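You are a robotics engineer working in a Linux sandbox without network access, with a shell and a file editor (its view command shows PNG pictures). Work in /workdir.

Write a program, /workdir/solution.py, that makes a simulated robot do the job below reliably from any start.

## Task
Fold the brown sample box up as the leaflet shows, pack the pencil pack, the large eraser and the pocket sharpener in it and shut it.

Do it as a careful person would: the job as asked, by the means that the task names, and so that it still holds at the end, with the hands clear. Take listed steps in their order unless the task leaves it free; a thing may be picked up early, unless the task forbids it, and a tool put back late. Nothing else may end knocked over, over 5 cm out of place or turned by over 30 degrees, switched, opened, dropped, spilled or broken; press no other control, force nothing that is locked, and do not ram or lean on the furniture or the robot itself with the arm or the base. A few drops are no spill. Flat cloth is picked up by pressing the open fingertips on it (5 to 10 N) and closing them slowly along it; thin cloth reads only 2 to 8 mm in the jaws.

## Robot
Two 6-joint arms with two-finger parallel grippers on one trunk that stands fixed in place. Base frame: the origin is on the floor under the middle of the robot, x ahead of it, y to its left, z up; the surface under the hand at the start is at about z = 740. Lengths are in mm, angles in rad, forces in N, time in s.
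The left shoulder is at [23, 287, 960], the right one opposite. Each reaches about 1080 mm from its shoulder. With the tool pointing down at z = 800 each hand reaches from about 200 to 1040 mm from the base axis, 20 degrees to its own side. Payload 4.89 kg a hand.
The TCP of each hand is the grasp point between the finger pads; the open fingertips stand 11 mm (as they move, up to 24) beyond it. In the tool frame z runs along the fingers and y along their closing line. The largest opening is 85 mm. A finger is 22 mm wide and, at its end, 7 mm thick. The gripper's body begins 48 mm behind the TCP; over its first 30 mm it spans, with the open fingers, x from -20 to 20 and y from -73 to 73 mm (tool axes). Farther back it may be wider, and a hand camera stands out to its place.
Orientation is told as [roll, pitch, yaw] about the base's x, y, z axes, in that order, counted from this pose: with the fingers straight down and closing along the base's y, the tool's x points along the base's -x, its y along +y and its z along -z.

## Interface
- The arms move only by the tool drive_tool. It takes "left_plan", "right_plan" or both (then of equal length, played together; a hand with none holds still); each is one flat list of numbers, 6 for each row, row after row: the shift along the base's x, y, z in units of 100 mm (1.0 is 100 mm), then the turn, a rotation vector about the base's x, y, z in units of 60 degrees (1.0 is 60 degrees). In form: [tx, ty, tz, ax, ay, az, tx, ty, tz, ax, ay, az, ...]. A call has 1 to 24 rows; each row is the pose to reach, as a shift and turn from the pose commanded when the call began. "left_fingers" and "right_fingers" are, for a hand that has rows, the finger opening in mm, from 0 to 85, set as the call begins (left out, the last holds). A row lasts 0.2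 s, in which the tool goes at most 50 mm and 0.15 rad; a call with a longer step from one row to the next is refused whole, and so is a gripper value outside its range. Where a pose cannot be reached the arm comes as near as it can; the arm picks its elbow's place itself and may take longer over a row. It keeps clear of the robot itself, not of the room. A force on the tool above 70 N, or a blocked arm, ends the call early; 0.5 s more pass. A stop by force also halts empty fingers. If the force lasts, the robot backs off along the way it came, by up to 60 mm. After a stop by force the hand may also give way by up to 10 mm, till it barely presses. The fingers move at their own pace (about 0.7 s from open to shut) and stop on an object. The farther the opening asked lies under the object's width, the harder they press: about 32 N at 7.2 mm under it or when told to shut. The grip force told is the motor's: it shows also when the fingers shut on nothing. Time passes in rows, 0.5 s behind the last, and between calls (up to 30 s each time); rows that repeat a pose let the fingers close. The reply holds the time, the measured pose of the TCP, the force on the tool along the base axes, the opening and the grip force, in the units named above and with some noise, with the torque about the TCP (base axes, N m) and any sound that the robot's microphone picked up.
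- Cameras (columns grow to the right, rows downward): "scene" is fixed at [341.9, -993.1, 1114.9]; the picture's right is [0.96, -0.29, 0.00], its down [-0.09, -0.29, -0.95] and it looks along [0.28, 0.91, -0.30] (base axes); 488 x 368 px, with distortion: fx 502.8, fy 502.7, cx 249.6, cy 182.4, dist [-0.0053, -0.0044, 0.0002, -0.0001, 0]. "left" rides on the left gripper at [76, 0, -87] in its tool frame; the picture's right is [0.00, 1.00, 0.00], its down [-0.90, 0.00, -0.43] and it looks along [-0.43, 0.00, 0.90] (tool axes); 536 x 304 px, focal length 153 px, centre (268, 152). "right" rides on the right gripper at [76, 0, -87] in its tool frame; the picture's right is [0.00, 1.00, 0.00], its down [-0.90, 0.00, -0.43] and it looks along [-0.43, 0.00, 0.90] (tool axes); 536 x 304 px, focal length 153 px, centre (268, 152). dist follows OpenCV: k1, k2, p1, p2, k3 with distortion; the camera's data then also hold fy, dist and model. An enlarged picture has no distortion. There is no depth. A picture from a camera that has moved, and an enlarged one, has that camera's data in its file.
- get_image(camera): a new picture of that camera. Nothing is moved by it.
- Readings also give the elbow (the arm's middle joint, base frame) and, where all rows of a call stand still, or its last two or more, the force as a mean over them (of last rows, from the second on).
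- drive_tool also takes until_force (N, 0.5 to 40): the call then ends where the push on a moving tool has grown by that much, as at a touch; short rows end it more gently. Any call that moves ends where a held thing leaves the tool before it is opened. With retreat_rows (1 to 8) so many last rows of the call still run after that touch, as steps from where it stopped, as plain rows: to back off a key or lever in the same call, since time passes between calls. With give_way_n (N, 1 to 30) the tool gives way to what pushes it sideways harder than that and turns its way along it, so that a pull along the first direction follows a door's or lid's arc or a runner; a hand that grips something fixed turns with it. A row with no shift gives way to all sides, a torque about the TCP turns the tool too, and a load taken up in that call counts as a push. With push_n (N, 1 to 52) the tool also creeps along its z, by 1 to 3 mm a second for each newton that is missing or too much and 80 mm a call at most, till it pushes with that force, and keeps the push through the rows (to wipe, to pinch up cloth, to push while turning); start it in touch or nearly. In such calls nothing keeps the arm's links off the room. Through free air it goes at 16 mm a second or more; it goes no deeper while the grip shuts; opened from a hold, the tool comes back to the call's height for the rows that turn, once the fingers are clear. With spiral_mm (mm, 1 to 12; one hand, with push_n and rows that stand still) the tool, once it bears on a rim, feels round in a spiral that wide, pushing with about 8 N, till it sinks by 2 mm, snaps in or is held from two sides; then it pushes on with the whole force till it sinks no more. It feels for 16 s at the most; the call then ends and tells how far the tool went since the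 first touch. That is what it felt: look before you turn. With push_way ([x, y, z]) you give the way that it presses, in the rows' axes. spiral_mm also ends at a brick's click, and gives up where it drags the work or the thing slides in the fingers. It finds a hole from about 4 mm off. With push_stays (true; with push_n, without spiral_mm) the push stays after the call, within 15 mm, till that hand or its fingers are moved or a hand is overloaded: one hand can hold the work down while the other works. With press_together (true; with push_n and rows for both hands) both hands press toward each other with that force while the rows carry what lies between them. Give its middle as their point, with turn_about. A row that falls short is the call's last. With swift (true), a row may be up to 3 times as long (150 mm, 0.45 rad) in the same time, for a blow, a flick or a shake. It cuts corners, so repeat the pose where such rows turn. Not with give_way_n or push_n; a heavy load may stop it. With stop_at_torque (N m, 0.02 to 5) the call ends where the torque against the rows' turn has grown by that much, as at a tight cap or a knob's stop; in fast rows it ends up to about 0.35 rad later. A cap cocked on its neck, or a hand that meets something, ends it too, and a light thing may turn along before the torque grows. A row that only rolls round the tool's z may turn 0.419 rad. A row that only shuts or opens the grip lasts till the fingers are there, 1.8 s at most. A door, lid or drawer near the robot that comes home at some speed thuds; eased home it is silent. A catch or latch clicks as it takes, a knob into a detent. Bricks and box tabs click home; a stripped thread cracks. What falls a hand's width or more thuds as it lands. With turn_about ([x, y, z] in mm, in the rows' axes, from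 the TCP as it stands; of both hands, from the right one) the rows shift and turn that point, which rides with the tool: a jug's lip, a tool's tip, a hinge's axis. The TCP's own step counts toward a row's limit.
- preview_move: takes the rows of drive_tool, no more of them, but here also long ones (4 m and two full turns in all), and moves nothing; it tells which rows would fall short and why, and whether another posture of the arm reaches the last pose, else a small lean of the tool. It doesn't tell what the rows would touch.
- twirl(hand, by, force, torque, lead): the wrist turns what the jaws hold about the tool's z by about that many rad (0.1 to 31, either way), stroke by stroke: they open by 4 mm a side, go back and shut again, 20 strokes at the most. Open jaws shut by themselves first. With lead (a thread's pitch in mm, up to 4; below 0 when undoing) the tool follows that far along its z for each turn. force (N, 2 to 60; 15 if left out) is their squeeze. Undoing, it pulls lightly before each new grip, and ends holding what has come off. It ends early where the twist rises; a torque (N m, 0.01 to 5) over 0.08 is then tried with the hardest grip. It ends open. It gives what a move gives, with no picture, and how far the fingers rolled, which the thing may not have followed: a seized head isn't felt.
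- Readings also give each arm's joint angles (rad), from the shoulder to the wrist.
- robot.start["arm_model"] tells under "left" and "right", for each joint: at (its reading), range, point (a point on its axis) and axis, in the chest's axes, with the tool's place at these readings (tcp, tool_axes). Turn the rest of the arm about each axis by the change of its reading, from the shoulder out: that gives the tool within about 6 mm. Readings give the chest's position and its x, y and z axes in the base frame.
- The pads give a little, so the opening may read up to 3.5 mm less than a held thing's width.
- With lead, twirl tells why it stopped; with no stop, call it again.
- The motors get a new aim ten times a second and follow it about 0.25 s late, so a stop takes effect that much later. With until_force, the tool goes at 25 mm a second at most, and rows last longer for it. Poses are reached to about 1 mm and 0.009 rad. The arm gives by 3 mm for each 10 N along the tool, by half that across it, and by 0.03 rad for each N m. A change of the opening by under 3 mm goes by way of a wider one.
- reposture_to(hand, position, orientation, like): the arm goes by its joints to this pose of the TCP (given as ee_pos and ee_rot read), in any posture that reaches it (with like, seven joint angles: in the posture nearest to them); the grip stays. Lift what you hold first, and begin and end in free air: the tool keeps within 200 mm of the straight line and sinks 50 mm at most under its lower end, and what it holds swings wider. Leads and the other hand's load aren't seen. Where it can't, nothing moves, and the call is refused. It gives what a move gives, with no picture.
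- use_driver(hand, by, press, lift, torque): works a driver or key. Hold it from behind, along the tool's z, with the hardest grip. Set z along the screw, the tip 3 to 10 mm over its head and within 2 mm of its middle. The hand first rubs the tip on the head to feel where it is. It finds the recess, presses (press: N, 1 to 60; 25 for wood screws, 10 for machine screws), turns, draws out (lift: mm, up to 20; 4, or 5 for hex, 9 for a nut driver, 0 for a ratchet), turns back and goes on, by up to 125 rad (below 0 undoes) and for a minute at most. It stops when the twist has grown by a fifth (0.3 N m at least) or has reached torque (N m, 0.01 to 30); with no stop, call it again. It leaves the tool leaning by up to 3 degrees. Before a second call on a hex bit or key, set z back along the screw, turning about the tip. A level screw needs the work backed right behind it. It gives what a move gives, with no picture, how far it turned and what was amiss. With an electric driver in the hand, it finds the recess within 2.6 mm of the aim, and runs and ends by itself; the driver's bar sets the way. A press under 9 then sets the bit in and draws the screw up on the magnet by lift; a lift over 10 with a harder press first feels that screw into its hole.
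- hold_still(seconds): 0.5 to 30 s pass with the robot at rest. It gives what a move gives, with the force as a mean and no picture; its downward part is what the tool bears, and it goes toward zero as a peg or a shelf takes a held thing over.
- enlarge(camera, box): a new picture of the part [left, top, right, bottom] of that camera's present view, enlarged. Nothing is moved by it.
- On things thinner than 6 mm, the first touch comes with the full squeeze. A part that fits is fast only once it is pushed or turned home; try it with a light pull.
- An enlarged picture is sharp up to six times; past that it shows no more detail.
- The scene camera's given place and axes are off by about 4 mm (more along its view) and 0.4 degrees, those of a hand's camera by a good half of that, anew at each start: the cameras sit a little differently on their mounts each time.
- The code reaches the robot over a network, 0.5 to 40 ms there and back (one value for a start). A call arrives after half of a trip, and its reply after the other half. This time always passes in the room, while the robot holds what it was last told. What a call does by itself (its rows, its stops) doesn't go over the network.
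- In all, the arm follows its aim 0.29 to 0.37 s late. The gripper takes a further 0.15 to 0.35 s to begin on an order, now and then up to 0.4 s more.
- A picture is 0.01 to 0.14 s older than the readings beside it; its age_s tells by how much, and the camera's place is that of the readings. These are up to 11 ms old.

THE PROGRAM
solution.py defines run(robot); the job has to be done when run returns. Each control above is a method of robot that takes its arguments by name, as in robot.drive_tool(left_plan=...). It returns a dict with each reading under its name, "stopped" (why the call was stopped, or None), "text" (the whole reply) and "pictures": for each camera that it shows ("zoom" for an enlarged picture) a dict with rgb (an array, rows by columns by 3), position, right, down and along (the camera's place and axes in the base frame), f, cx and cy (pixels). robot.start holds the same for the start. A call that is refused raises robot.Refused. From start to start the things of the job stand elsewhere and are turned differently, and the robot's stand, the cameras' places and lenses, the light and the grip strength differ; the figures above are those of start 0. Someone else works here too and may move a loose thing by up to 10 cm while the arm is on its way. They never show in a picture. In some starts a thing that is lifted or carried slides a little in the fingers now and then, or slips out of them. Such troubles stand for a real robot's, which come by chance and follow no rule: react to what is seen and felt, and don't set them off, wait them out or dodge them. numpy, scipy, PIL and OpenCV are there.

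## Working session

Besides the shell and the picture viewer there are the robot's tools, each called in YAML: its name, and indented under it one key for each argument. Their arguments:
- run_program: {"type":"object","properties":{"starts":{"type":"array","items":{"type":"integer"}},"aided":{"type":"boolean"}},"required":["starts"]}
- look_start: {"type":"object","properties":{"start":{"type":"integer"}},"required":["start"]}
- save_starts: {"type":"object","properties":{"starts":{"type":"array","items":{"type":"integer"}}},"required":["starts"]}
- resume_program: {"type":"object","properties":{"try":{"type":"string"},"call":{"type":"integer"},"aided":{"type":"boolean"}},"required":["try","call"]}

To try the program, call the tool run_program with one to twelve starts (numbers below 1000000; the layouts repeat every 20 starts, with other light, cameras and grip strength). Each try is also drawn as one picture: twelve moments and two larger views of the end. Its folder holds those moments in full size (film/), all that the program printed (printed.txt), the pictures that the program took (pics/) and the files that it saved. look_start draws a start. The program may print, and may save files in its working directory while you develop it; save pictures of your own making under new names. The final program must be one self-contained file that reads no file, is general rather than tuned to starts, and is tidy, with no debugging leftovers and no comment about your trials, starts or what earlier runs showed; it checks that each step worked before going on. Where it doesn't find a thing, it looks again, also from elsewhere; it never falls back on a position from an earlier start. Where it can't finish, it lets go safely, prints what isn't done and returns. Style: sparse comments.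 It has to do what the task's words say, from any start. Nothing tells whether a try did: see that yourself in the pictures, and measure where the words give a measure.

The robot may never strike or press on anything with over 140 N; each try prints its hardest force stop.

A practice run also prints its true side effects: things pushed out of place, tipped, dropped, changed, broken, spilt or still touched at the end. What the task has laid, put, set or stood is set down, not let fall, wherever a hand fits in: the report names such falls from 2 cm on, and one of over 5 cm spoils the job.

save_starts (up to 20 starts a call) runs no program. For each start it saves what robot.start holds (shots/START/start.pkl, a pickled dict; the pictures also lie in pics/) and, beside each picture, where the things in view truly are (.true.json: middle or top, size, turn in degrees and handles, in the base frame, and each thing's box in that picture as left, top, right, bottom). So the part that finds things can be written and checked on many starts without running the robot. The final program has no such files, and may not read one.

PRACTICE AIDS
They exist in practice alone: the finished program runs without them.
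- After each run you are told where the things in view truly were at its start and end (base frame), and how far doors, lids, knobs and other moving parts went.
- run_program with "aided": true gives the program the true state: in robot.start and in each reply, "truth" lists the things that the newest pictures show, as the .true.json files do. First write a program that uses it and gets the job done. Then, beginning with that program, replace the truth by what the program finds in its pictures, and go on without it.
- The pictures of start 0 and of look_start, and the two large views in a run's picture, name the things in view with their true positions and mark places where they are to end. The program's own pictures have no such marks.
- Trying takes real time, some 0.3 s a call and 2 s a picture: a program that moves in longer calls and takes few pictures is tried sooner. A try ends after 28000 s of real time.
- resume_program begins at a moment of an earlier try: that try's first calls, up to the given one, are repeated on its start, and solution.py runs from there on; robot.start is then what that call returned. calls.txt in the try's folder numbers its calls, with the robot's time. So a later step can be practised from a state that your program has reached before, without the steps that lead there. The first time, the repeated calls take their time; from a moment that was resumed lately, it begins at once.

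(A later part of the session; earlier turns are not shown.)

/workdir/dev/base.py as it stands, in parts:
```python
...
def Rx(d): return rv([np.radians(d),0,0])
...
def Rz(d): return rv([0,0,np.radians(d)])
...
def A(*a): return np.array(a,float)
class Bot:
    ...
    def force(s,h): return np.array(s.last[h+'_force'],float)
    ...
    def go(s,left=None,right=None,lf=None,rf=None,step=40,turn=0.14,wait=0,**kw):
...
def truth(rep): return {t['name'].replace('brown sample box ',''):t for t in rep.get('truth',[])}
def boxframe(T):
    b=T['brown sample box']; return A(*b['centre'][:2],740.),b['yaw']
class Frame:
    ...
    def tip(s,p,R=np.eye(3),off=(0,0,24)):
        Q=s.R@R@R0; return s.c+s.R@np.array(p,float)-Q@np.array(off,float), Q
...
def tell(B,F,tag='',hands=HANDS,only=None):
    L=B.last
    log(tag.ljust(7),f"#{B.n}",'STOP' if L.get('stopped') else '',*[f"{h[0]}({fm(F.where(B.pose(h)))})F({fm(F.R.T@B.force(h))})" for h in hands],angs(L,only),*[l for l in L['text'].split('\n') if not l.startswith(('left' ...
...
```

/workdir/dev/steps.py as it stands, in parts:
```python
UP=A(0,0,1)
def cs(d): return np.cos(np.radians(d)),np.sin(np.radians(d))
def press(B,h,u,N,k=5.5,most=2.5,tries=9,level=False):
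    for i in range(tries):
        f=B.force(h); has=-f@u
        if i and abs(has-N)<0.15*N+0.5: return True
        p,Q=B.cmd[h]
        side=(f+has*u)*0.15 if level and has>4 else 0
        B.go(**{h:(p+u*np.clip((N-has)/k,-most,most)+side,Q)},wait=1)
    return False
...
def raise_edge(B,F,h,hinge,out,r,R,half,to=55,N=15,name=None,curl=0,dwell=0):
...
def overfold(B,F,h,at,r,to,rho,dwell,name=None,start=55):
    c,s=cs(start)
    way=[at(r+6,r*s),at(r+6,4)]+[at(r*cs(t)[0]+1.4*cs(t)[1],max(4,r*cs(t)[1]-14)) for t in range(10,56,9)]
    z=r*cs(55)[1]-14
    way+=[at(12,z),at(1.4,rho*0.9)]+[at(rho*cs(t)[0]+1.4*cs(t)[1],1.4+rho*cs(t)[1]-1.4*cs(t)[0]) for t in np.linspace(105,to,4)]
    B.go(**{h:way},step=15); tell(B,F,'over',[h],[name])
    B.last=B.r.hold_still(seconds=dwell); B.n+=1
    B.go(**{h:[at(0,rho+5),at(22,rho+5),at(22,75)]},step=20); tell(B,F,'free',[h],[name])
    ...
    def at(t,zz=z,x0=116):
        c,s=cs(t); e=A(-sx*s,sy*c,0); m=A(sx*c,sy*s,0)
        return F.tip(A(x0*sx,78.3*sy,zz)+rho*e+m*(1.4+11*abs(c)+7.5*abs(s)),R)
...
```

resume_program:
  try: "runs/029_start5"
  call: 122
  aided: true

```text
start 5: the program crashed; ended at 229 s after 11 calls; force stops 0; side effects: sample box is still touched; sample box roll is still touched; picture: runs/031_start5/film.png
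truly, at the start (base frame, mm): brown sample box middle [582.0, -106.0, 741.0], turned -2.0 degrees; pencil pack middle [663.0, -465.0, 748.0], turned 130.0 degrees; brown sample box inside top [582.0, -104.0, 743.0], turned -2.0 degrees; large eraser middle [676.0, 293.0, 748.0], turned -175.0 degrees; pocket sharpener middle [885.0, 298.0, 749.0], turned 27.0 degrees; brown sample box lid flap middle [592.0, 196.0, 741.0], turned to 0.0 degrees (shut 90.0, open 0.0); brown sample box lid middle [588.0, 100.0, 741.0], turned to 0.0 degrees (shut 90.0, open 0.0); brown sample box right lid wing middle [716.0, 99.0, 741.0], turned to 0.0 degrees (shut 90.0, open 0.0); brown sample box back wall middle [585.0, 0.0, 741.0], turned to -0.0 degrees (shut 90.0, open 0.0); brown sample box left lid wing middle [461.0, 108.0, 741.0], turned to 0.0 degrees (shut 90.0, open 0.0); brown sample box inner wall middle [576.0, -266.0, 741.0], turned to -0.0 degrees (shut 90.0, open 0.0); brown sample box right back ear middle [723.0, -5.0, 741.0], turned to 0.0 degrees (shut 90.0, open 0.0); brown sample box right front ear middle [716.0, -218.0, 741.0], turned to -0.0 degrees (shut 90.0, open 0.0); brown sample box wall top middle [577.0, -239.0, 741.0], turned to -0.0 degrees (shut 90.0, open 0.0); brown sample box front wall middle [578.0, -211.0, 741.0], turned to -0.0 degrees (shut 90.0, open 0.0); brown sample box right side middle [720.0, -110.0, 741.0], turned to 0.0 degrees (shut 90.0, open 0.0)
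truly, at the end (base frame, mm): brown sample box middle [585.0, -113.0, 742.0], turned -2.0 degrees; pencil pack middle [663.0, -465.0, 748.0], turned 130.0 degrees; brown sample box inside top [585.0, -111.0, 744.0], turned -2.0 degrees; large eraser middle [676.0, 293.0, 748.0], turned -175.0 degrees; pocket sharpener middle [885.0, 298.0, 749.0], turned 27.0 degrees; brown sample box inner wall middle [582.0, -188.0, 766.0], turned to 88.0 degrees (shut 90.0, open 0.0); brown sample box front wall middle [582.0, -195.0, 766.0], turned to 89.4 degrees (shut 90.0, open 0.0); brown sample box wall top middle [582.0, -192.0, 789.0], turned to 91.2 degrees (shut 90.0, open 0.0); brown sample box right side middle [699.0, -117.0, 766.0], turned to 89.3 degrees (shut 90.0, open 0.0); brown sample box left side middle [470.0, -109.0, 766.0], turned to 89.3 degrees (shut 90.0, open 0.0); brown sample box back wall middle [588.0, -7.0, 742.0], turned to -2.4 degrees (shut 90.0, open 0.0); brown sample box right back ear middle [675.0, -38.0, 767.0], turned to 90.5 degrees (shut 90.0, open 0.0); brown sample box left back ear middle [500.0, -33.0, 767.0], turned to 91.5 degrees (shut 90.0, open 0.0); brown sample box lid flap middle [595.0, 189.0, 743.0], turned to 0.9 degrees (shut 90.0, open 0.0); brown sample box lid middle [592.0, 93.0, 742.0], turned to 2.3 degrees (shut 90.0, open 0.0); brown sample box left lid wing middle [464.0, 101.0, 742.0], turned to 0.4 degrees (shut 90.0, open 0.0)
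truly, parts that move: brown sample box lid flap turns from 90 (shut) to 0 (open) degrees: 0 at the start, 0 to 0.9 on the way, 0.9 at the end; brown sample box lid turns from 90 (shut) to 0 (open) degrees: 0 at the start, 0 to 2.3 on the way, 2.3 at the end; brown sample box right lid wing turns from 90 (shut) to 0 (open) degrees: 0 at the start, 0 to 0 on the way, -0 at the end; brown sample box back wall turns from 90 (shut) to 0 (open) degrees: -0 at the start, -2.4 to -0 on the way, -2.4 at the end; brown sample box left lid wing turns from 90 (shut) to 0 (open) degrees: 0 at the start, 0 to 0.4 on the way, 0.4 at the end; brown sample box inner wall turns from 90 (shut) to 0 (open) degrees: -0 at the start, -0 to 98.1 on the way, 88 at the end; brown sample box right back ear turns from 90 (shut) to 0 (open) degrees: 0 at the start, 0 to 90.6 on the way, 90.5 at the end; brown sample box right front ear turns from 90 (shut) to 0 (open) degrees: -0 at the start, -0 to -0 on the way, -0 at the end
Traceback (most recent call last):
  File "solution.py", line 167, in run
    at=raise_edge(B,F,h,(0,81.6),A(0,1,0),r,R,11,to=40,N=8,name='bw')
  File "solution.py", line 110, in raise_edge
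    if np.linalg.norm(B.force(h))<2: raise RuntimeError('slipped')
                                     ^^^^^^^^^^^^^^^^^^^^^^^^^^^^^
RuntimeError: slipped
```

```bash
cd /workdir && dev/L; python3 dev/vw.py last 'film/*' 4 0.9
```

```text
hold    #6  r(1.9,-7.3,6.7)F(-2.4,0.2,28.6) B585,-112,742/-2/0 fw=90 iw=93 lbe=92 ls=89 rbe=90 rs=89 wt=86 stops so far: 1, the hardest at 70 N
table   #7  l(-0.1,338.2,-0.1)F(-0.5,-0.4,0.4) B585,-112,742/-2/0 bw=-0 fw=90 iw=91 lbe=92 ls=89 rbe=90 rs=89 wt=89 stops so far: 1, the hardest at 70 N
edge    #10  l(0.5,333.0,0.6)F(-1.1,7.8,0.6) B585,-112,742/-2/0 bw=-0 fw=90 iw=90 lbe=92 ls=89 rbe=90 rs=89 wt=90 stops so far: 1, the hardest at 70 N
arc     #11  l(-0.7,273.7,152.9)F(-0.5,-0.5,0.1) B585,-113,742/-2/1 bw=-2 fw=89 iw=88 lbe=92 ls=89 lid=2 lf=1 rbe=90 rs=89 wt=91 stops so far: 1, the hardest at 70 N
/workdir/runs/031_start5 12
```

View /workdir/view/v.png

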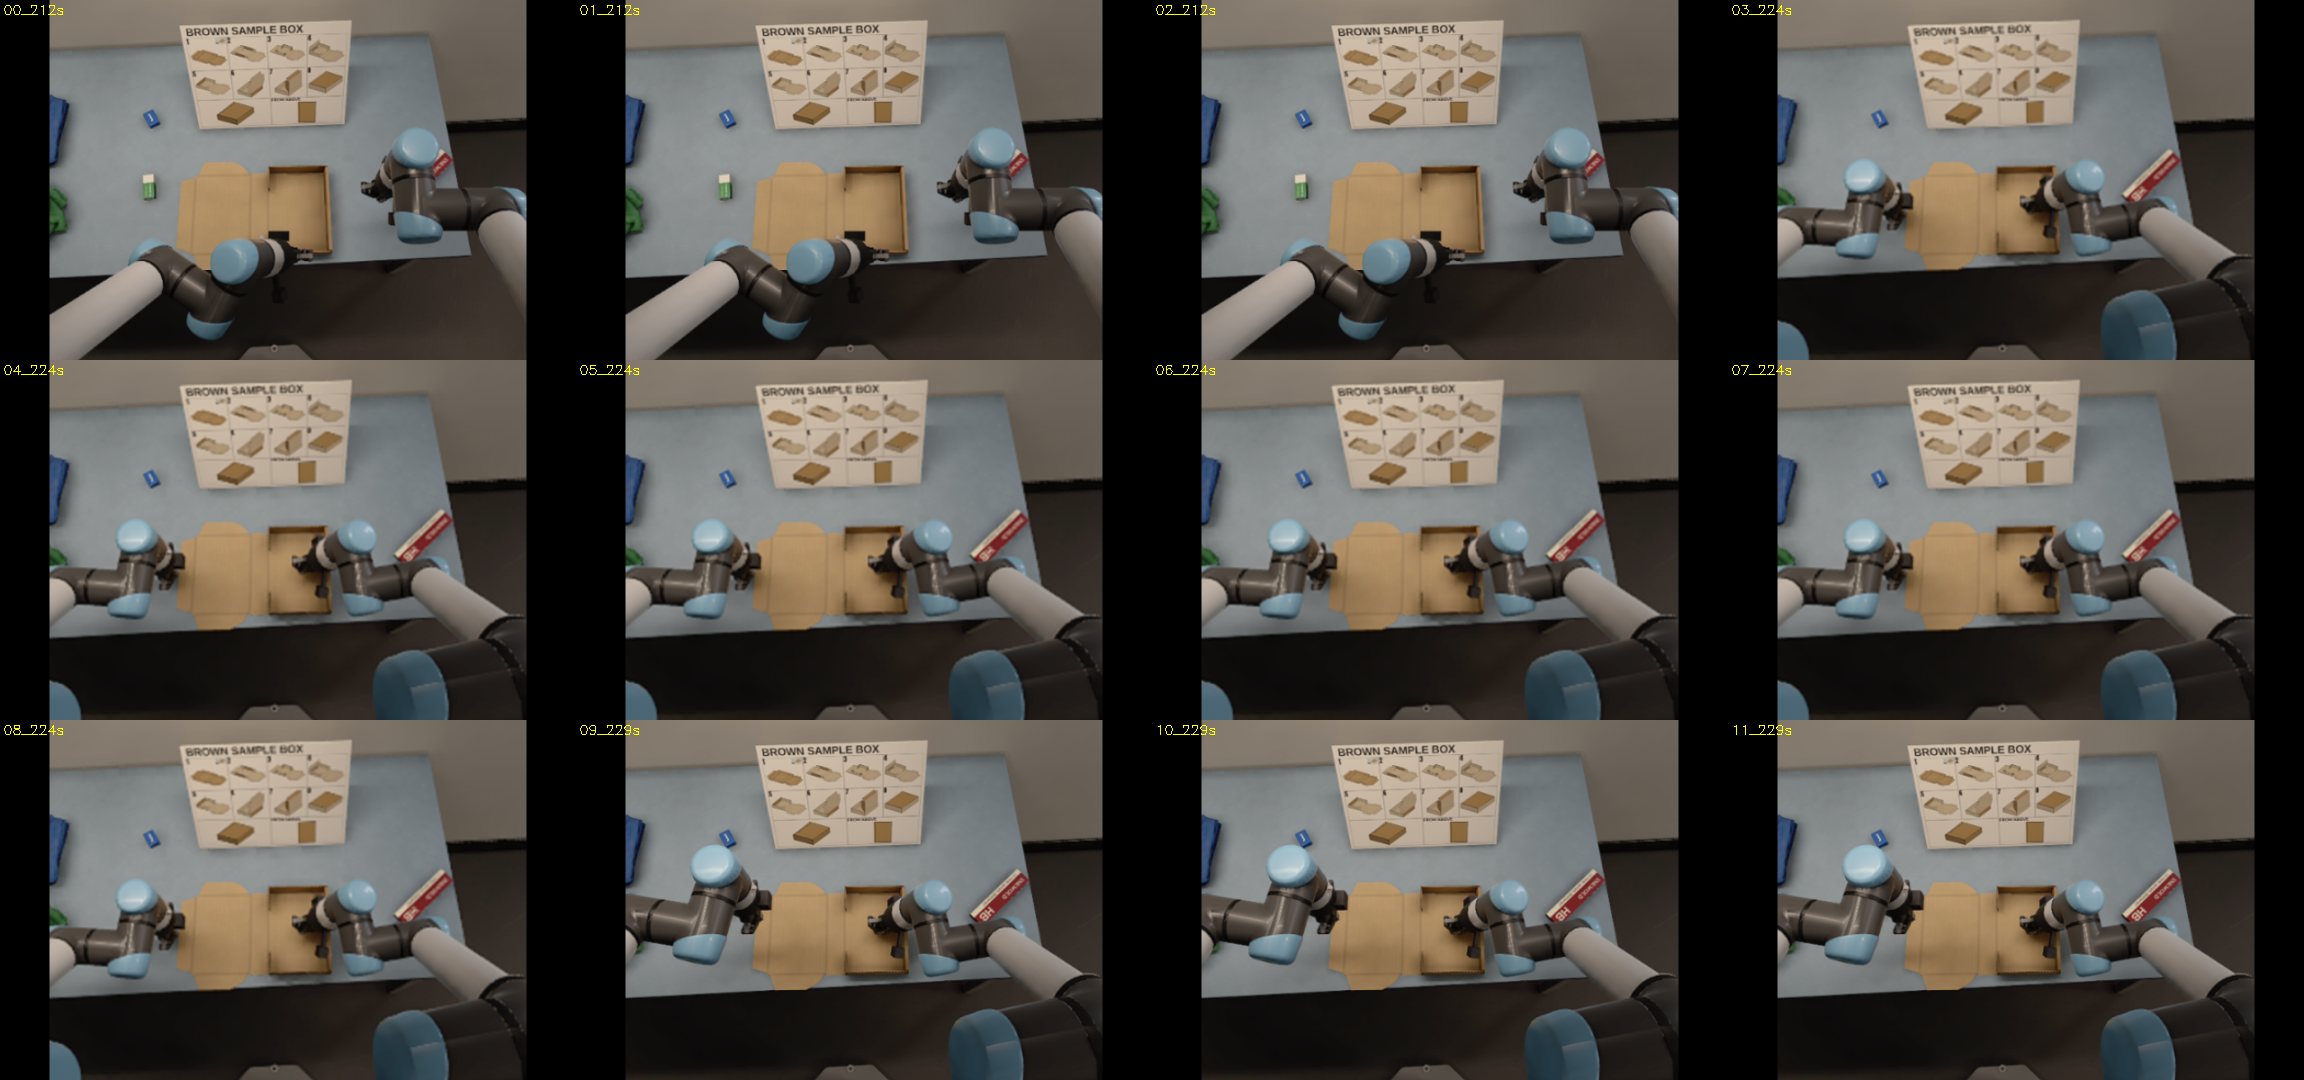

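```bash
cd /workdir && python3 - <<'E'
s=open('dev/e20.py').read()
s=s.replace("""    at=raise_edge(B,F,h,(0,81.6),A(0,1,0),r,R,11,to=40,N=8,name='bw')
""","""    at=lambda x,z: F.tip(A(0,81.6+x+11,z),R)
    B.go(left=[at(r+5,70),at(r+5,5),at(r+5,2),at(r+5,-1)],lf=0,wait=1); tell(B,F,'table',[h],O)
    p,Q=B.cmd[h]; u=-F.R@A(0,1,0); B.go(left=(p+u*5,Q),step=2,wait=1); press(B,h,u,9,k=4.5); tell(B,F,'edge',[h],O)
    ts=[0,3,8,14,20,27,34,40]
    for a,b in zip(ts,ts[1:]):
        p,Q=B.cmd[h]; c,s=cs((a+b)/2)
        B.go(left=(p+F.R@A(0,r*(cs(b)[0]-cs(a)[0]),r*(cs(b)[1]-cs(a)[1])),Q),step=5,push_n=9,push_way=list(-F.R@A(0,c,s))); tell(B,F,f'a{b}',[h],O)
        if np.linalg.norm(B.force(h))<2: return
""")
open('dev/e20.py','w').write(s)
E
cat dev/base.py dev/steps.py dev/e20.py > solution.py
```

```text
(no output)
```

resume_program:
  try: "runs/029_start5"
  call: 122
  aided: true

```text
start 5: the program ran to its end; ended at 275 s after 42 calls; force stops 0; side effects: sample box lid is still touched; picture: runs/032_start5/film.png
truly, at the start (base frame, mm): brown sample box middle [582.0, -106.0, 741.0], turned -2.0 degrees; pencil pack middle [663.0, -465.0, 748.0], turned 130.0 degrees; brown sample box inside top [582.0, -104.0, 743.0], turned -2.0 degrees; large eraser middle [676.0, 293.0, 748.0], turned -175.0 degrees; pocket sharpener middle [885.0, 298.0, 749.0], turned 27.0 degrees; brown sample box lid flap middle [592.0, 196.0, 741.0], turned to 0.0 degrees (shut 90.0, open 0.0); brown sample box lid middle [588.0, 100.0, 741.0], turned to 0.0 degrees (shut 90.0, open 0.0); brown sample box right lid wing middle [716.0, 99.0, 741.0], turned to 0.0 degrees (shut 90.0, open 0.0); brown sample box back wall middle [585.0, 0.0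, 741.0], turned to -0.0 degrees (shut 90.0, open 0.0); brown sample box left lid wing middle [461.0, 108.0, 741.0], turned to 0.0 degrees (shut 90.0, open 0.0); brown sample box inner wall middle [576.0, -266.0, 741.0], turned to -0.0 degrees (shut 90.0, open 0.0); brown sample box right back ear middle [723.0, -5.0, 741.0], turned to 0.0 degrees (shut 90.0, open 0.0); brown sample box right front ear middle [716.0, -218.0, 741.0], turned to -0.0 degrees (shut 90.0, open 0.0); brown sample box wall top middle [577.0, -239.0, 741.0], turned to -0.0 degrees (shut 90.0, open 0.0); brown sample box front wall middle [578.0, -211.0, 741.0], turned to -0.0 degrees (shut 90.0, open 0.0); brown sample box right side middle [720.0, -110.0, 741.0], turned to 0.0 degrees (shut 90.0, open 0.0)
truly, at the end (base frame, mm): brown sample box middle [585.0, -112.0, 757.0], turned -2.0 degrees; pencil pack middle [663.0, -465.0, 748.0], turned 130.0 degrees; brown sample box inside top [585.0, -110.0, 758.0], turned -2.0 degrees; large eraser middle [676.0, 293.0, 748.0], turned -175.0 degrees; pocket sharpener middle [885.0, 298.0, 749.0], turned 27.0 degrees; brown sample box lid middle [592.0, 93.0, 741.0], turned to 7.9 degrees (shut 90.0, open 0.0); brown sample box back wall middle [589.0, -7.0, 745.0], turned to -1.8 degrees (shut 90.0, open 0.0); brown sample box lid flap middle [596.0, 189.0, 742.0], turned to 1.1 degrees (shut 90.0, open 0.0); brown sample box right back ear middle [675.0, -35.0, 773.0], turned to 90.5 degrees (shut 90.0, open 0.0); brown sample box left back ear middle [501.0, -29.0, 773.0], turned to 91.5 degrees (shut 90.0, open 0.0); brown sample box right lid wing middle [720.0, 92.0, 741.0], turned to 0.2 degrees (shut 90.0, open 0.0); brown sample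 box left lid wing middle [465.0, 101.0, 742.0], turned to 0.3 degrees (shut 90.0, open 0.0); brown sample box right side middle [699.0, -114.0, 781.0], turned to 89.4 degrees (shut 90.0, open 0.0); brown sample box left side middle [471.0, -105.0, 781.0], turned to 89.4 degrees (shut 90.0, open 0.0); brown sample box inner wall middle [582.0, -184.0, 789.0], turned to 89.8 degrees (shut 90.0, open 0.0); brown sample box wall top middle [582.0, -185.0, 813.0], turned to 89.3 degrees (shut 90.0, open 0.0)
truly, parts that move: brown sample box lid flap turns from 90 (shut) to 0 (open) degrees: 0 at the start, 0 to 3.5 on the way, 1.1 at the end; brown sample box lid turns from 90 (shut) to 0 (open) degrees: 0 at the start, 0 to 39.3 on the way, 7.9 at the end; brown sample box right lid wing turns from 90 (shut) to 0 (open) degrees: 0 at the start, 0 to 0.2 on the way, 0.2 at the end; brown sample box back wall turns from 90 (shut) to 0 (open) degrees: -0 at the start, -1.8 to 10.3 on the way, -1.8 at the end; brown sample box left lid wing turns from 90 (shut) to 0 (open) degrees: 0 at the start, 0 to 0.3 on the way, 0.3 at the end; brown sample box inner wall turns from 90 (shut) to 0 (open) degrees: -0 at the start, -0 to 98.1 on the way, 89.8 at the end; brown sample box right back ear turns from 90 (shut) to 0 (open) degrees: 0 at the start, 0 to 90.6 on the way, 90.5 at the end; brown sample box right front ear turns from 90 (shut) to 0 (open) degrees: -0 at the start, -0 to -0 on the way, -0 at the end
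```

```bash
cd /workdir && dev/L 170 | sed 's/ stops so.*//' | grep -v '^\[' 
```

```text
hold    #6  r(2.1,-7.5,6.7)F(-2.2,-0.1,28.7) B585,-112,742/-2/0 fw=90 iw=93 lbe=92 ls=89 rbe=90 rs=89 wt=86
table   #7  l(0.0,338.9,0.0)F(-0.4,-0.3,0.1) B585,-112,742/-2/0 bw=-0 fw=90 iw=91 lbe=92 ls=89 lid=0 lf=0 rbe=90 rs=89 wt=89
edge    #10  l(0.3,333.2,1.2)F(1.3,9.6,0.8) B585,-112,741/-2/0 bw=-0 fw=90 iw=90 lbe=92 ls=89 lid=0 lf=0 rbe=90 rs=89 wt=90
a3      #11  l(0.2,332.6,13.3)F(-1.4,8.1,-0.2) B585,-112,741/-2/0 bw=1 fw=90 iw=90 lbe=92 ls=89 lid=2 lf=0 rbe=90 rs=89 wt=90
a8      #12  l(0.5,330.1,34.7)F(0.9,6.6,-0.2) B585,-113,741/-2/0 bw=4 fw=90 iw=90 lbe=92 ls=89 lid=5 lf=0 rbe=90 rs=89 wt=90
a14     #13  l(0.6,324.7,59.1)F(0.8,7.3,1.9) B585,-113,741/-2/0 bw=6 fw=90 iw=90 lbe=92 ls=89 lid=9 lf=1 rbe=90 rs=89 wt=90
a20     #14  l(0.7,316.5,83.4)F(1.5,7.8,1.8) B585,-113,741/-2/0 bw=9 fw=90 iw=90 lbe=92 ls=89 lid=13 lf=3 rbe=90 rs=89 wt=90
a27     #15  l(0.7,303.5,109.6)F(1.8,5.5,2.0) B585,-113,741/-2/0 bw=10 fw=90 iw=90 lbe=92 ls=89 lid=20 lf=4 rbe=90 rs=89 wt=90
a34     #16  l(0.5,286.1,134.2)F(1.5,2.8,1.2) B585,-113,741/-2/0 bw=10 fw=90 iw=90 lbe=92 ls=89 lid=29 lf=4 rbe=90 rs=89 wt=90
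a40     #17  l(0.6,267.6,151.7)F(1.0,2.4,1.9) B585,-113,741/-2/0 bw=8 fw=90 iw=90 lbe=92 ls=89 lid=39 lf=4 rbe=90 rs=89 wt=90
up40    #18  l(0.3,276.0,141.8)F(0.7,3.1,1.8) B585,-113,741/-2/0 bw=6 fw=90 iw=90 lbe=92 ls=89 lid=38 lf=4 rbe=90 rs=89 wt=90
up50    #19  l(-0.2,244.9,169.6)F(-0.6,0.7,0.6) B585,-113,742/-2/0 bw=-1 fw=90 iw=90 lbe=92 ls=89 lid=10 lf=1 rbe=90 rs=89 wt=90
up60    #20  l(1.1,212.9,192.8)F(0.2,0.5,0.0) B585,-113,742/-2/0 bw=-1 fw=90 iw=90 lbe=92 ls=89 lid=10 lf=1 rbe=90 rs=89 wt=90
up70    #21  l(1.1,176.1,209.4)F(0.8,0.8,-0.2) B585,-113,742/-2/0 bw=-1 fw=90 iw=90 lbe=92 ls=89 lid=10 lf=1 rbe=90 rs=89 wt=90
up80    #22  l(0.6,135.5,220.6)F(-0.4,0.8,-0.1) B585,-113,742/-2/0 bw=-1 fw=90 iw=90 lbe=92 ls=89 lid=10 rbe=90 rs=89 wt=90
up90    #23  l(0.6,93.2,225.3)F(-0.4,0.4,-0.4) B585,-113,742/-2/0 bw=-1 fw=90 iw=90 lbe=92 ls=89 lid=10 rbe=90 rs=89 wt=90
up96    #24  l(0.1,68.1,223.8)F(0.5,0.2,0.0) B585,-113,742/-2/0 bw=-1 fw=90 iw=90 lbe=92 ls=89 lid=10 rbe=90 rs=89 wt=90
held    #25  l(1.0,68.6,224.3)F(-0.8,-0.2,0.8) B585,-113,742/-2/0 bw=-1 fw=90 iw=90 lbe=92 ls=89 lid=10 rbe=90 rs=89 wt=90
back    #27  l(0.7,332.5,143.9)F(-0.5,0.3,-0.6) B585,-113,742/-2/0 bw=-1 fw=90 iw=90 lbe=92 ls=89 lid=10 lf=1 rbe=90 rs=89 wt=91
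free    #30  l(0.6,402.4,170.8)F(-0.5,-0.2,-0.2) r(-0.7,-3.1,99.0)F(-1.0,-0.5,0.3) B585,-113,742/-2/0 bw=-1 fw=89 iw=90 lbe=92 ls=89 lid=10 lf=1 rbe=90 rs=89 wt=89 stops 
rock50  #32  r(1.2,148.6,84.8)F(-1.0,0.3,-0.3) B585,-113,742/-2/0 bw=-1 iw=90 lbe=92 ls=89 lid=10 lf=1 rbe=90 rs=89 wt=89
rock40  #33  r(-0.2,162.7,71.7)F(-0.6,0.5,-0.2) B585,-113,742/-2/0 bw=-1 iw=90 lbe=92 ls=89 lid=10 lf=1 rbe=90 rs=89 wt=89
rock30  #34  r(0.2,174.1,55.7)F(-0.5,0.6,-0.3) B585,-113,742/-2/0 bw=-1 iw=90 lbe=92 ls=89 lid=10 lf=1 rbe=90 rs=89 wt=89
rock20  #35  r(0.7,183.9,38.0)F(-0.2,0.9,-0.3) B585,-113,742/-2/0 bw=-1 iw=90 lbe=92 ls=89 lid=10 lf=1 rbe=90 rs=89 wt=89
rock10  #36  r(0.2,189.2,19.0)F(0.7,0.0,-0.3) B585,-113,742/-2/0 bw=-1 iw=90 lbe=92 ls=89 lid=10 lf=1 rbe=90 rs=89 wt=89
rock3   #37  r(0.1,190.3,5.8)F(0.1,-0.2,0.0) B585,-112,755/-2/5 bw=-2 iw=90 lbe=92 ls=89 lid=8 lf=1 rbe=90 rs=89 wt=89
hold    #41  r(0.1,190.4,3.8)F(-4.5,-2.3,30.3) B585,-112,757/-2/6 bw=-2 iw=90 lbe=92 ls=89 lid=8 lf=1 rbe=90 rs=89 wt=89
```

```bash
cd /workdir
cat > dev/e21.py <<'E'
def refr(B):
    r=B.r.enlarge(camera='scene',box=[110,90,340,300]); B.n+=1; T=truth(r)
    return Frame(*boxframe(T))
def run(robot):
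    B=Bot(robot); F=refr(B); O=['bw','lid']
    B.go(left=[F.tip((-127,100,150),Rx(-10)),F.tip((0,130,100),Rx(-45))],right=F.tip((0,-130,90),Rz(90)))
    R=Rx(-45); at=lambda z: F.tip((0,118,z),R,(0,6.3,24))
    B.go(left=[at(70),at(8)]); press(B,'left',-UP,30,k=3.3,most=6,level=True); tell(B,F,'hold',['left'],O)
    h='right'; R=Rz(90); r=164.6
    at=lambda x,z: F.tip(A(0,81.6-x-11,z),R)
    B.go(right=[at(r+6,70),at(r+6,4)]); 
    p,Q=B.cmd[h]; u=F.R@A(0,1,0); B.go(right=(p+u*6,Q),step=2,wait=1); press(B,h,u,8,k=4.5); tell(B,F,'edge',[h],O)
    ts=[0,4,10,18,28,38]
    for a,b in zip(ts,ts[1:]):
        p,Q=B.cmd[h]; c,s=cs((a+b)/2)
        B.go(right=(p+F.R@A(0,-r*(cs(b)[0]-cs(a)[0]),r*(cs(b)[1]-cs(a)[1])),Q),step=5,push_n=8,push_way=list(F.R@A(0,c,-s))); tell(B,F,f'a{b}',[h],O)
    for t,d in ((38,2),(38,18),(50,18),(60,18),(70,18),(80,18),(86,18),(89,18)):
        B.go(right=at(r*cs(t)[0]+1.4,r*cs(t)[1]-d),step=15); tell(B,F,f'up{t}',[h],O)
    B.last=robot.hold_still(seconds=6); B.n+=1; tell(B,F,'held',[h],O); refr(B)
    B.go(right=[at(r*cs(t)[0]+1.4,r*cs(t)[1]-18) for t in (80,70,60,50,40,30,20)]+[at(r+10,50)],step=20); tell(B,F,'back',[h],O)
    B.go(right=F.tip((0,-180,170))); refr(B)
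    R=Rx(-45); s=36.4
    at=lambda t,d=0: F.tip((0,81.6+s*cs(t)[0]-(2.8+d)*cs(t)[1],s*cs(t)[1]+(2.8+d)*cs(t)[0]),R,(0,6.3,24))
    for t in (0,10,20):
        B.go(left=at(t),step=4); tell(B,F,f'rock{t}',['left'],O)
    refr(B)
E
cat dev/base.py dev/steps.py dev/e21.py > solution.py; sed -i 's/^d=/W=${1:-200}; d=/; s/cat $f | cut/cat $f | sed "s| stops so.*||" | cut/' dev/L; cat dev/L
```

```text
#!/bin/bash
W=${1:-200}; d=$(ls -d /workdir/runs/* | tail -1); f=$(find $d -name log.txt); cat $f | sed "s| stops so.*||" | cut -c1-${1:-200}
```

resume_program:
  try: "runs/029_start5"
  call: 122
  aided: true

```text
start 5: the program ran to its end; ended at 258 s after 33 calls; force stops 0; side effects: sample box lid is still touched; picture: runs/033_start5/film.png
truly, at the start (base frame, mm): brown sample box middle [582.0, -106.0, 741.0], turned -2.0 degrees; pencil pack middle [663.0, -465.0, 748.0], turned 130.0 degrees; brown sample box inside top [582.0, -104.0, 743.0], turned -2.0 degrees; large eraser middle [676.0, 293.0, 748.0], turned -175.0 degrees; pocket sharpener middle [885.0, 298.0, 749.0], turned 27.0 degrees; brown sample box lid flap middle [592.0, 196.0, 741.0], turned to 0.0 degrees (shut 90.0, open 0.0); brown sample box lid middle [588.0, 100.0, 741.0], turned to 0.0 degrees (shut 90.0, open 0.0); brown sample box right lid wing middle [716.0, 99.0, 741.0], turned to 0.0 degrees (shut 90.0, open 0.0); brown sample box back wall middle [585.0, 0.0, 741.0], turned to -0.0 degrees (shut 90.0, open 0.0); brown sample box left lid wing middle [461.0, 108.0, 741.0], turned to 0.0 degrees (shut 90.0, open 0.0); brown sample box inner wall middle [576.0, -266.0, 741.0], turned to -0.0 degrees (shut 90.0, open 0.0); brown sample box right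 back ear middle [723.0, -5.0, 741.0], turned to 0.0 degrees (shut 90.0, open 0.0); brown sample box right front ear middle [716.0, -218.0, 741.0], turned to -0.0 degrees (shut 90.0, open 0.0); brown sample box wall top middle [577.0, -239.0, 741.0], turned to -0.0 degrees (shut 90.0, open 0.0); brown sample box front wall middle [578.0, -211.0, 741.0], turned to -0.0 degrees (shut 90.0, open 0.0); brown sample box right side middle [720.0, -110.0, 741.0], turned to 0.0 degrees (shut 90.0, open 0.0)
truly, at the end (base frame, mm): brown sample box middle [586.0, -111.0, 747.0], turned -2.0 degrees; pencil pack middle [663.0, -465.0, 748.0], turned 130.0 degrees; brown sample box inside top [586.0, -109.0, 748.0], turned -2.0 degrees; pocket sharpener middle [885.0, 298.0, 749.0], turned 27.0 degrees; brown sample box back wall middle [590.0, -6.0, 748.0], turned to 19.2 degrees (shut 90.0, open 0.0); brown sample box lid middle [592.0, 91.0, 773.0], turned to -0.7 degrees (shut 90.0, open 0.0); brown sample box right back ear middle [676.0, -33.0, 766.0], turned to 89.5 degrees (shut 90.0, open 0.0); brown sample box left back ear middle [501.0, -29.0, 766.0], turned to 90.6 degrees (shut 90.0, open 0.0); brown sample box right lid wing middle [720.0, 90.0, 774.0], turned to 0.0 degrees (shut 90.0, open 0.0); brown sample box left lid wing middle [465.0, 98.0, 774.0], turned to 0.0 degrees (shut 90.0, open 0.0); brown sample box wall top middle [584.0, -186.0, 801.0], turned to 80.8 degrees (shut 90.0, open 0.0); brown sample box right side middle [701.0, -112.0, 771.0], turned to 88.7 degrees (shut 90.0, open 0.0); brown sample box left side middle [472.0, -106.0, 771.0], turned to 88.8 degrees (shut 90.0, open 0.0); brown sample box lid flap middle [595.0, 184.0, 798.0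], turned to 0.0 degrees (shut 90.0, open 0.0); brown sample box front wall middle [584.0, -191.0, 777.0], turned to 89.5 degrees (shut 90.0, open 0.0); brown sample box inner wall middle [584.0, -183.0, 777.0], turned to 98.2 degrees (shut 90.0, open 0.0)
truly, parts that move: brown sample box lid flap turns from 90 (shut) to 0 (open) degrees: 0 at the start, 0 to 0 on the way, 0 at the end; brown sample box lid turns from 90 (shut) to 0 (open) degrees: 0 at the start, -0.7 to 0.8 on the way, -0.7 at the end; brown sample box right lid wing turns from 90 (shut) to 0 (open) degrees: 0 at the start, 0 to 0 on the way, 0 at the end; brown sample box back wall turns from 90 (shut) to 0 (open) degrees: -0 at the start, -0.1 to 88.4 on the way, 19.2 at the end; brown sample box left lid wing turns from 90 (shut) to 0 (open) degrees: 0 at the start, 0 to 0 on the way, 0 at the end; brown sample box inner wall turns from 90 (shut) to 0 (open) degrees: -0 at the start, -0 to 98.2 on the way, 98.2 at the end; brown sample box right back ear turns from 90 (shut) to 0 (open) degrees: 0 at the start, 0 to 90.6 on the way, 89.5 at the end; brown sample box right front ear turns from 90 (shut) to 0 (open) degrees: -0 at the start, -0 to -0 on the way, -0 at the end
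```

```bash
cd /workdir && dev/L 170; python3 dev/vw.py last 'pics/*' 2 0.8 -4:
```

```text
hold    #7  l(0.5,112.7,5.8)F(-3.7,0.6,30.6) B585,-112,741/-2/0 bw=-0 fw=90 iw=98 lbe=92 ls=89 lid=0 rbe=91 rs=89 wt=81
edge    #11  r(0.4,-95.4,4.9)F(-0.8,-9.4,2.7) B585,-112,742/-2/1 bw=0 fw=91 iw=98 lbe=92 ls=89 lid=1 rbe=90 rs=89 wt=81
a4      #12  r(0.3,-92.9,15.4)F(1.5,-2.6,-0.2) B585,-111,747/-2/4 bw=4 fw=90 iw=98 lbe=92 ls=89 lid=1 rbe=90 rs=89 wt=81
a10     #13  r(0.1,-90.4,32.2)F(1.2,-7.2,-0.6) B585,-110,756/-2/10 bw=10 fw=90 iw=98 lbe=92 ls=89 lid=1 rbe=90 rs=89 wt=81
a18     #14  r(-0.1,-84.8,54.2)F(1.4,-7.5,1.2) B585,-108,767/-2/18 bw=18 fw=90 iw=98 lbe=91 ls=89 lid=1 rbe=90 rs=89 wt=81
a28     #15  r(0.1,-73.1,80.6)F(1.8,-5.0,1.5) B586,-102,780/-2/28 bw=28 fw=90 iw=98 lbe=91 ls=89 lid=1 rbe=90 rs=89 wt=81
a38     #16  r(-0.1,-56.2,105.7)F(0.7,-5.5,2.2) B586,-94,792/-2/39 bw=38 fw=90 iw=98 lbe=91 ls=89 lid=1 rbe=90 rs=89 wt=81
up38    #17  r(0.0,-61.0,99.9)F(-1.6,-4.8,2.3) B586,-96,789/-2/36 bw=36 fw=90 iw=98 lbe=91 ls=89 lid=1 rbe=90 rs=89 wt=81
up38    #18  r(1.0,-67.7,88.0)F(-3.9,-26.5,15.4) B586,-99,784/-2/31 bw=31 fw=90 iw=98 lbe=91 ls=89 lid=1 rbe=90 rs=89 wt=81
up50    #19  r(1.3,-43.7,117.5)F(-3.5,-26.6,24.4) B587,-87,798/-2/44 bw=44 fw=90 iw=98 lbe=91 ls=89 lid=1 rbe=90 rs=89 wt=81
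up60    #20  r(1.2,-19.0,137.4)F(-5.9,-22.5,31.6) B587,-75,808/-2/55 bw=56 fw=90 iw=98 lbe=91 ls=89 lid=1 rbe=90 rs=89 wt=81
up70    #21  r(1.0,10.2,152.9)F(-4.5,-15.6,33.7) B588,-61,816/-2/67 bw=67 fw=90 iw=98 lbe=91 ls=89 lid=1 rbe=90 rs=89 wt=81
up80    #22  r(0.9,40.6,161.7)F(-4.9,-8.6,39.4) B588,-46,821/-2/78 bw=78 fw=90 iw=98 lbe=91 ls=89 lid=1 rbe=90 rs=89 wt=81
up86    #23  r(0.8,60.0,164.5)F(-4.2,-5.0,39.2) B589,-36,823/-2/85 bw=85 fw=90 iw=98 lbe=91 ls=89 lid=1 rbe=90 rs=89 wt=81
up89    #24  r(0.7,69.6,165.0)F(-3.1,-1.1,39.6) B589,-31,823/-2/88 bw=88 fw=90 iw=98 lbe=91 ls=89 lid=1 rbe=90 rs=89 wt=81
held    #25  r(0.8,69.6,165.0)F(-4.0,-1.4,39.8) B589,-31,823/-2/88 bw=88 fw=90 iw=98 lbe=91 ls=89 lid=1 rbe=90 rs=89 wt=81
back    #27  r(-1.3,-101.5,50.0)F(-1.1,0.2,-0.2) B587,-106,768/-2/19 bw=19 fw=90 iw=98 lbe=91 ls=89 lid=1 rbe=90 rs=89 wt=81
rock0   #30  l(0.7,112.9,7.9)F(-0.0,0.2,0.0) B587,-107,765/-2/17 bw=19 fw=90 iw=98 lbe=91 ls=89 lid=-0 rbe=90 rs=89 wt=81
rock10  #31  l(0.8,111.8,14.6)F(0.8,0.1,0.2) B586,-110,752/-2/8 bw=19 fw=90 lbe=91 ls=89 lid=-0 rbe=90 rs=89 wt=81
rock20  #32  l(0.6,110.7,20.4)F(-1.0,0.6,-0.4) B586,-111,747/-2/4 bw=19 fw=90 lbe=91 ls=89 lid=-1 rbe=90 rs=89 wt=81
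/workdir/runs/033_start5 4
```

View /workdir/view/v.png

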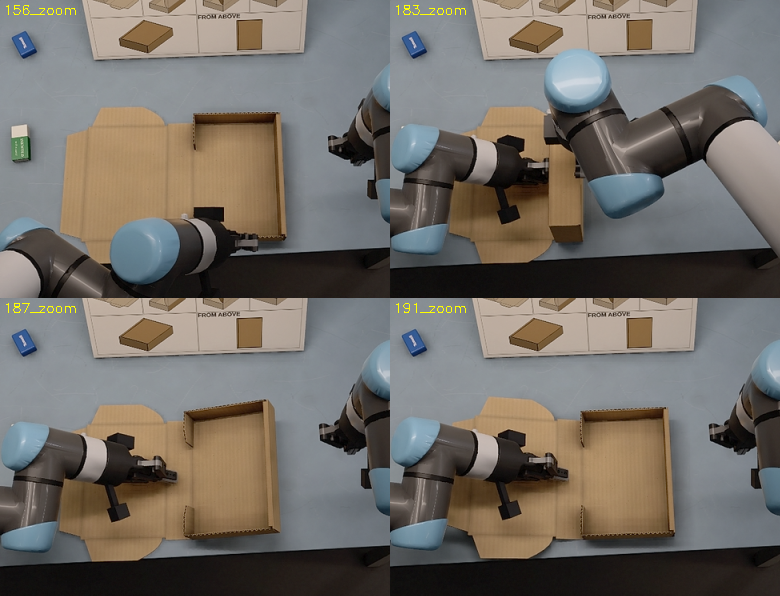

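```bash
cd /workdir
grep '^\[' runs/032_start5/log.txt $(find runs/032_start5 -name log.txt) 2>/dev/null | head -1 | python3 -c "
import sys,json
s=sys.stdin.read(); s=s[s.index('['):]
for t in json.loads(s)[:5]: print(t)
"; tail -3 runs/033_start5/calls.txt | cut -c1-200
```

```text
{'name': 'brown sample box', 'centre': [585.0, -112.0, 757.0], 'size': [228.0, 163.0, 3.0], 'yaw': -2.0, 'tilt': 6, 'foot_top_z': [747.0, 767.0]}
{'name': 'pencil pack', 'centre': [663.0, -465.0, 748.0], 'size': [195.0, 47.0, 17.0], 'yaw': 130.0, 'tilt': 0, 'foot_top_z': [740.0, 757.0]}
{'name': 'brown sample box inside', 'top': [585.0, -110.0, 758.0], 'size': [201.0, 126.0], 'yaw': -2.0}
{'name': 'large eraser', 'centre': [676.0, 293.0, 748.0], 'size': [68.0, 31.0, 17.0], 'yaw': -175.0, 'tilt': 0, 'foot_top_z': [740.0, 757.0]}
{'name': 'pocket sharpener', 'centre': [885.0, 298.0, 749.0], 'size': [48.0, 32.0, 18.0], 'yaw': 27.0, 'tilt': 0, 'foot_top_z': [740.0, 758.0]}
153 256.8 s drive_tool
154 257.9 s drive_tool
155 257.9 s enlarge
```

```bash
cd /workdir && cat > dev/e22.py <<'E'
def refr(B):
    r=B.r.enlarge(camera='scene',box=[110,90,340,300]); B.n+=1; T=truth(r)
    c,yaw=boxframe(T); t=np.arcsin(np.clip((T['brown sample box']['centre'][2]-741.4)/81.6,0,1))
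    return Frame(c-Rz(yaw)@A(0,81.6*(1-np.cos(t)),0),yaw)
def run(robot):
    B=Bot(robot); F=refr(B); O=['bw','lid']
    B.go(left=[F.tip((0,110,60),Rx(-40)),F.tip((0,130,170),Rx(-20)),F.tip((100,380,170))])
    F=refr(B)
    R=Rx(38); s=115
    at=lambda t,d=0: F.tip((0,81.6+s*cs(t)[0]-(2.8+d)*cs(t)[1],s*cs(t)[1]+(2.8+d)*cs(t)[0]),R,(0,6.3,24))
    B.go(right=[F.tip((0,50,150),R),at(35)]); B.go(right=[at(t) for t in (25,15,3)],step=10)
    press(B,'right',-UP,35,k=3.3,most=6,level=True); F=refr(B); tell(B,F,'hold',['right'],O)
    h='left'
    for sx in (1,-1):
        name='rlw' if sx>0 else 'llw'
        B.go(left=F.tip((165*sx,380,90)))
        at_=raise_edge(B,F,h,(109.5*sx,228),A(sx,0,0),39.2,np.eye(3),11,name=name)
        overfold(B,F,h,at_,39.2,158,28,6,name)
        B.go(left=F.tip((165*sx,380,90))); F=refr(B)
    at_=raise_edge(B,F,h,(0,282.6),A(0,1,0),39.1,Rz(-90),11,name='lf',N=18)
    overfold(B,F,h,at_,39.1,176,26,6,'lf')
    B.go(left=F.tip((0,380,90),Rz(-90))); F=refr(B)
    B.go(right=[at(t) for t in (3,15,25,35)],step=10); B.go(right=F.tip((0,50,150),R)); F=refr(B); tell(B,F,'end')
E
cat dev/base.py dev/steps.py dev/e22.py > solution.py
```

```text
(no output)
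```

resume_program:
  try: "runs/033_start5"
  call: 155
  aided: true

```text
start 5: the program ran to its end; ended at 351 s after 46 calls; force stops 0; side effects: none; picture: runs/034_start5/film.png
truly, at the start (base frame, mm): brown sample box middle [582.0, -106.0, 741.0], turned -2.0 degrees; pencil pack middle [663.0, -465.0, 748.0], turned 130.0 degrees; brown sample box inside top [582.0, -104.0, 743.0], turned -2.0 degrees; large eraser middle [676.0, 293.0, 748.0], turned -175.0 degrees; pocket sharpener middle [885.0, 298.0, 749.0], turned 27.0 degrees; brown sample box lid flap middle [592.0, 196.0, 741.0], turned to 0.0 degrees (shut 90.0, open 0.0); brown sample box lid middle [588.0, 100.0, 741.0], turned to 0.0 degrees (shut 90.0, open 0.0); brown sample box right lid wing middle [716.0, 99.0, 741.0], turned to 0.0 degrees (shut 90.0, open 0.0); brown sample box back wall middle [585.0, 0.0, 741.0], turned to -0.0 degrees (shut 90.0, open 0.0); brown sample box left lid wing middle [461.0, 108.0, 741.0], turned to 0.0 degrees (shut 90.0, open 0.0); brown sample box inner wall middle [576.0, -266.0, 741.0], turned to -0.0 degrees (shut 90.0, open 0.0); brown sample box right back ear middle [723.0, -5.0, 741.0], turned to 0.0 degrees (shut 90.0, open 0.0); brown sample box right front ear middle [716.0, -218.0, 741.0], turned to -0.0 degrees (shut 90.0, open 0.0); brown sample box wall top middle [577.0, -239.0, 741.0], turned to -0.0 degrees (shut 90.0, open 0.0); brown sample box front wall middle [578.0, -211.0, 741.0], turned to -0.0 degrees (shut 90.0, open 0.0); brown sample box right side middle [720.0, -110.0, 741.0], turned to 0.0 degrees (shut 90.0, open 0.0)
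truly, at the end (base frame, mm): brown sample box middle [587.0, -111.0, 741.0], turned -2.0 degrees; pencil pack middle [663.0, -465.0, 748.0], turned 130.0 degrees; brown sample box inside top [587.0, -110.0, 743.0], turned -2.0 degrees; large eraser middle [676.0, 293.0, 748.0], turned -175.0 degrees; pocket sharpener middle [885.0, 298.0, 749.0], turned 27.0 degrees; brown sample box lid flap middle [596.0, 147.0, 831.0], turned to 101.2 degrees (shut 90.0, open 0.0); brown sample box wall top middle [585.0, -190.0, 790.0], turned to 80.7 degrees (shut 90.0, open 0.0); brown sample box left back ear middle [502.0, -31.0, 766.0], turned to 90.5 degrees (shut 90.0, open 0.0); brown sample box back wall middle [591.0, -7.0, 750.0], turned to 21.6 degrees (shut 90.0, open 0.0); brown sample box right back ear middle [677.0, -36.0, 766.0], turned to 89.5 degrees (shut 90.0, open 0.0); brown sample box inner wall middle [585.0, -186.0, 767.0], turned to 98.4 degrees (shut 90.0, open 0.0); brown sample box left side middle [473.0, -108.0, 766.0], turned to 88.7 degrees (shut 90.0, open 0.0); brown sample box front wall middle [584.0, -193.0, 766.0], turned to 89.5 degrees (shut 90.0, open 0.0); brown sample box right side middle [702.0, -115.0, 766.0], turned to 88.7 degrees (shut 90.0, open 0.0); brown sample box lid middle [594.0, 86.0, 787.0], turned to -0.5 degrees (shut 90.0, open 0.0); brown sample box left lid wing middle [485.0, 86.0, 805.0], turned to 91.6 degrees (shut 90.0, open 0.0)
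truly, parts that move: brown sample box lid flap turns from 90 (shut) to 0 (open) degrees: 0 at the start, 0 to 171.3 on the way, 101.2 at the end; brown sample box lid turns from 90 (shut) to 0 (open) degrees: 0 at the start, -0.8 to 0.8 on the way, -0.5 at the end; brown sample box right lid wing turns from 90 (shut) to 0 (open) degrees: 0 at the start, 0 to 153.5 on the way, 90.1 at the end; brown sample box back wall turns from 90 (shut) to 0 (open) degrees: -0 at the start, -0.1 to 88.7 on the way, 21.6 at the end; brown sample box left lid wing turns from 90 (shut) to 0 (open) degrees: 0 at the start, 0 to 155.8 on the way, 91.6 at the end; brown sample box inner wall turns from 90 (shut) to 0 (open) degrees: -0 at the start, -0 to 98.4 on the way, 98.4 at the end; brown sample box right back ear turns from 90 (shut) to 0 (open) degrees: 0 at the start, 0 to 90.6 on the way, 89.5 at the end; brown sample box right front ear turns from 90 (shut) to 0 (open) degrees: -0 at the start, -0 to -0 on the way, -0 at the end
```

```bash
cd /workdir && dev/L 190 | sed -E 's/ (fw|iw|lbe|rbe|ls|rs|wt)=[-0-9]+//g'; python3 dev/vw.py last 'pics/*' 2 0.8 -4:
```

```text
hold    #10  r(-1.4,190.7,4.5)F(-5.5,-1.7,31.9) B587,-105,771/-2/21 bw=21 lid=0
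table   #12  l(164.3,227.6,0.0)F(-1.1,-1.5,3.0) B587,-105,771/-2/21 bw=21 rlw=0
edge    #15  l(158.9,228.1,0.2)F(13.6,-0.3,-0.8) B587,-105,771/-2/21 bw=21 rlw=0
arc     #16  l(140.8,228.1,30.8)F(7.9,0.4,3.6) B587,-105,771/-2/21 bw=21 rlw=59
over    #17  l(96.6,228.1,14.7)F(3.1,1.7,3.4) B587,-105,771/-2/21 bw=21 rlw=152
free    #19  l(143.3,227.9,75.6)F(-0.1,0.8,0.1) B587,-105,771/-2/21 bw=21 rlw=90
table   #23  l(-166.5,229.3,-0.5)F(-0.8,0.4,0.8) B587,-105,771/-2/21 bw=21 llw=0 rlw=90
edge    #26  l(-161.8,228.9,-1.2)F(-15.3,1.2,5.6) B587,-105,771/-2/21 bw=21 llw=0 rlw=90
arc     #27  l(-143.5,229.0,31.6)F(-11.7,2.6,8.6) B587,-105,771/-2/21 bw=21 llw=56 rlw=90
over    #28  l(-95.9,227.8,14.1)F(-3.1,-0.0,2.4) B587,-105,771/-2/21 bw=21 llw=156 rlw=90
free    #30  l(-142.3,227.5,74.5)F(0.3,-0.1,0.0) B587,-105,771/-2/21 bw=21 llw=92 rlw=90
table   #33  l(-0.4,338.2,0.1)F(-0.2,-1.1,-0.4) B587,-105,771/-2/21 bw=21 llw=92 lf=0 rlw=90
edge    #37  l(-0.3,333.7,0.0)F(0.7,17.1,4.6) B587,-105,771/-2/21 bw=21 llw=92 lf=0 rlw=90
arc     #38  l(-0.5,316.2,33.2)F(-1.5,14.7,11.6) B587,-105,771/-2/21 bw=21 llw=92 lf=56 rlw=90
over    #39  l(-0.2,269.3,6.4)F(-1.6,3.2,3.8) B587,-105,771/-2/21 bw=21 llw=92 lf=170 rlw=90
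free    #41  l(0.1,316.6,75.9)F(-0.2,-0.6,0.5) B587,-105,771/-2/21 bw=21 llw=92 lf=101 rlw=90
end     #46  l(0.7,380.1,90.2)F(0.2,-0.2,0.6) r(-1.9,52.7,151.8)F(0.6,-0.4,0.6) B587,-111,741/-2/0 bw=22 llw=92 lf=101
/workdir/runs/034_start5 4
```

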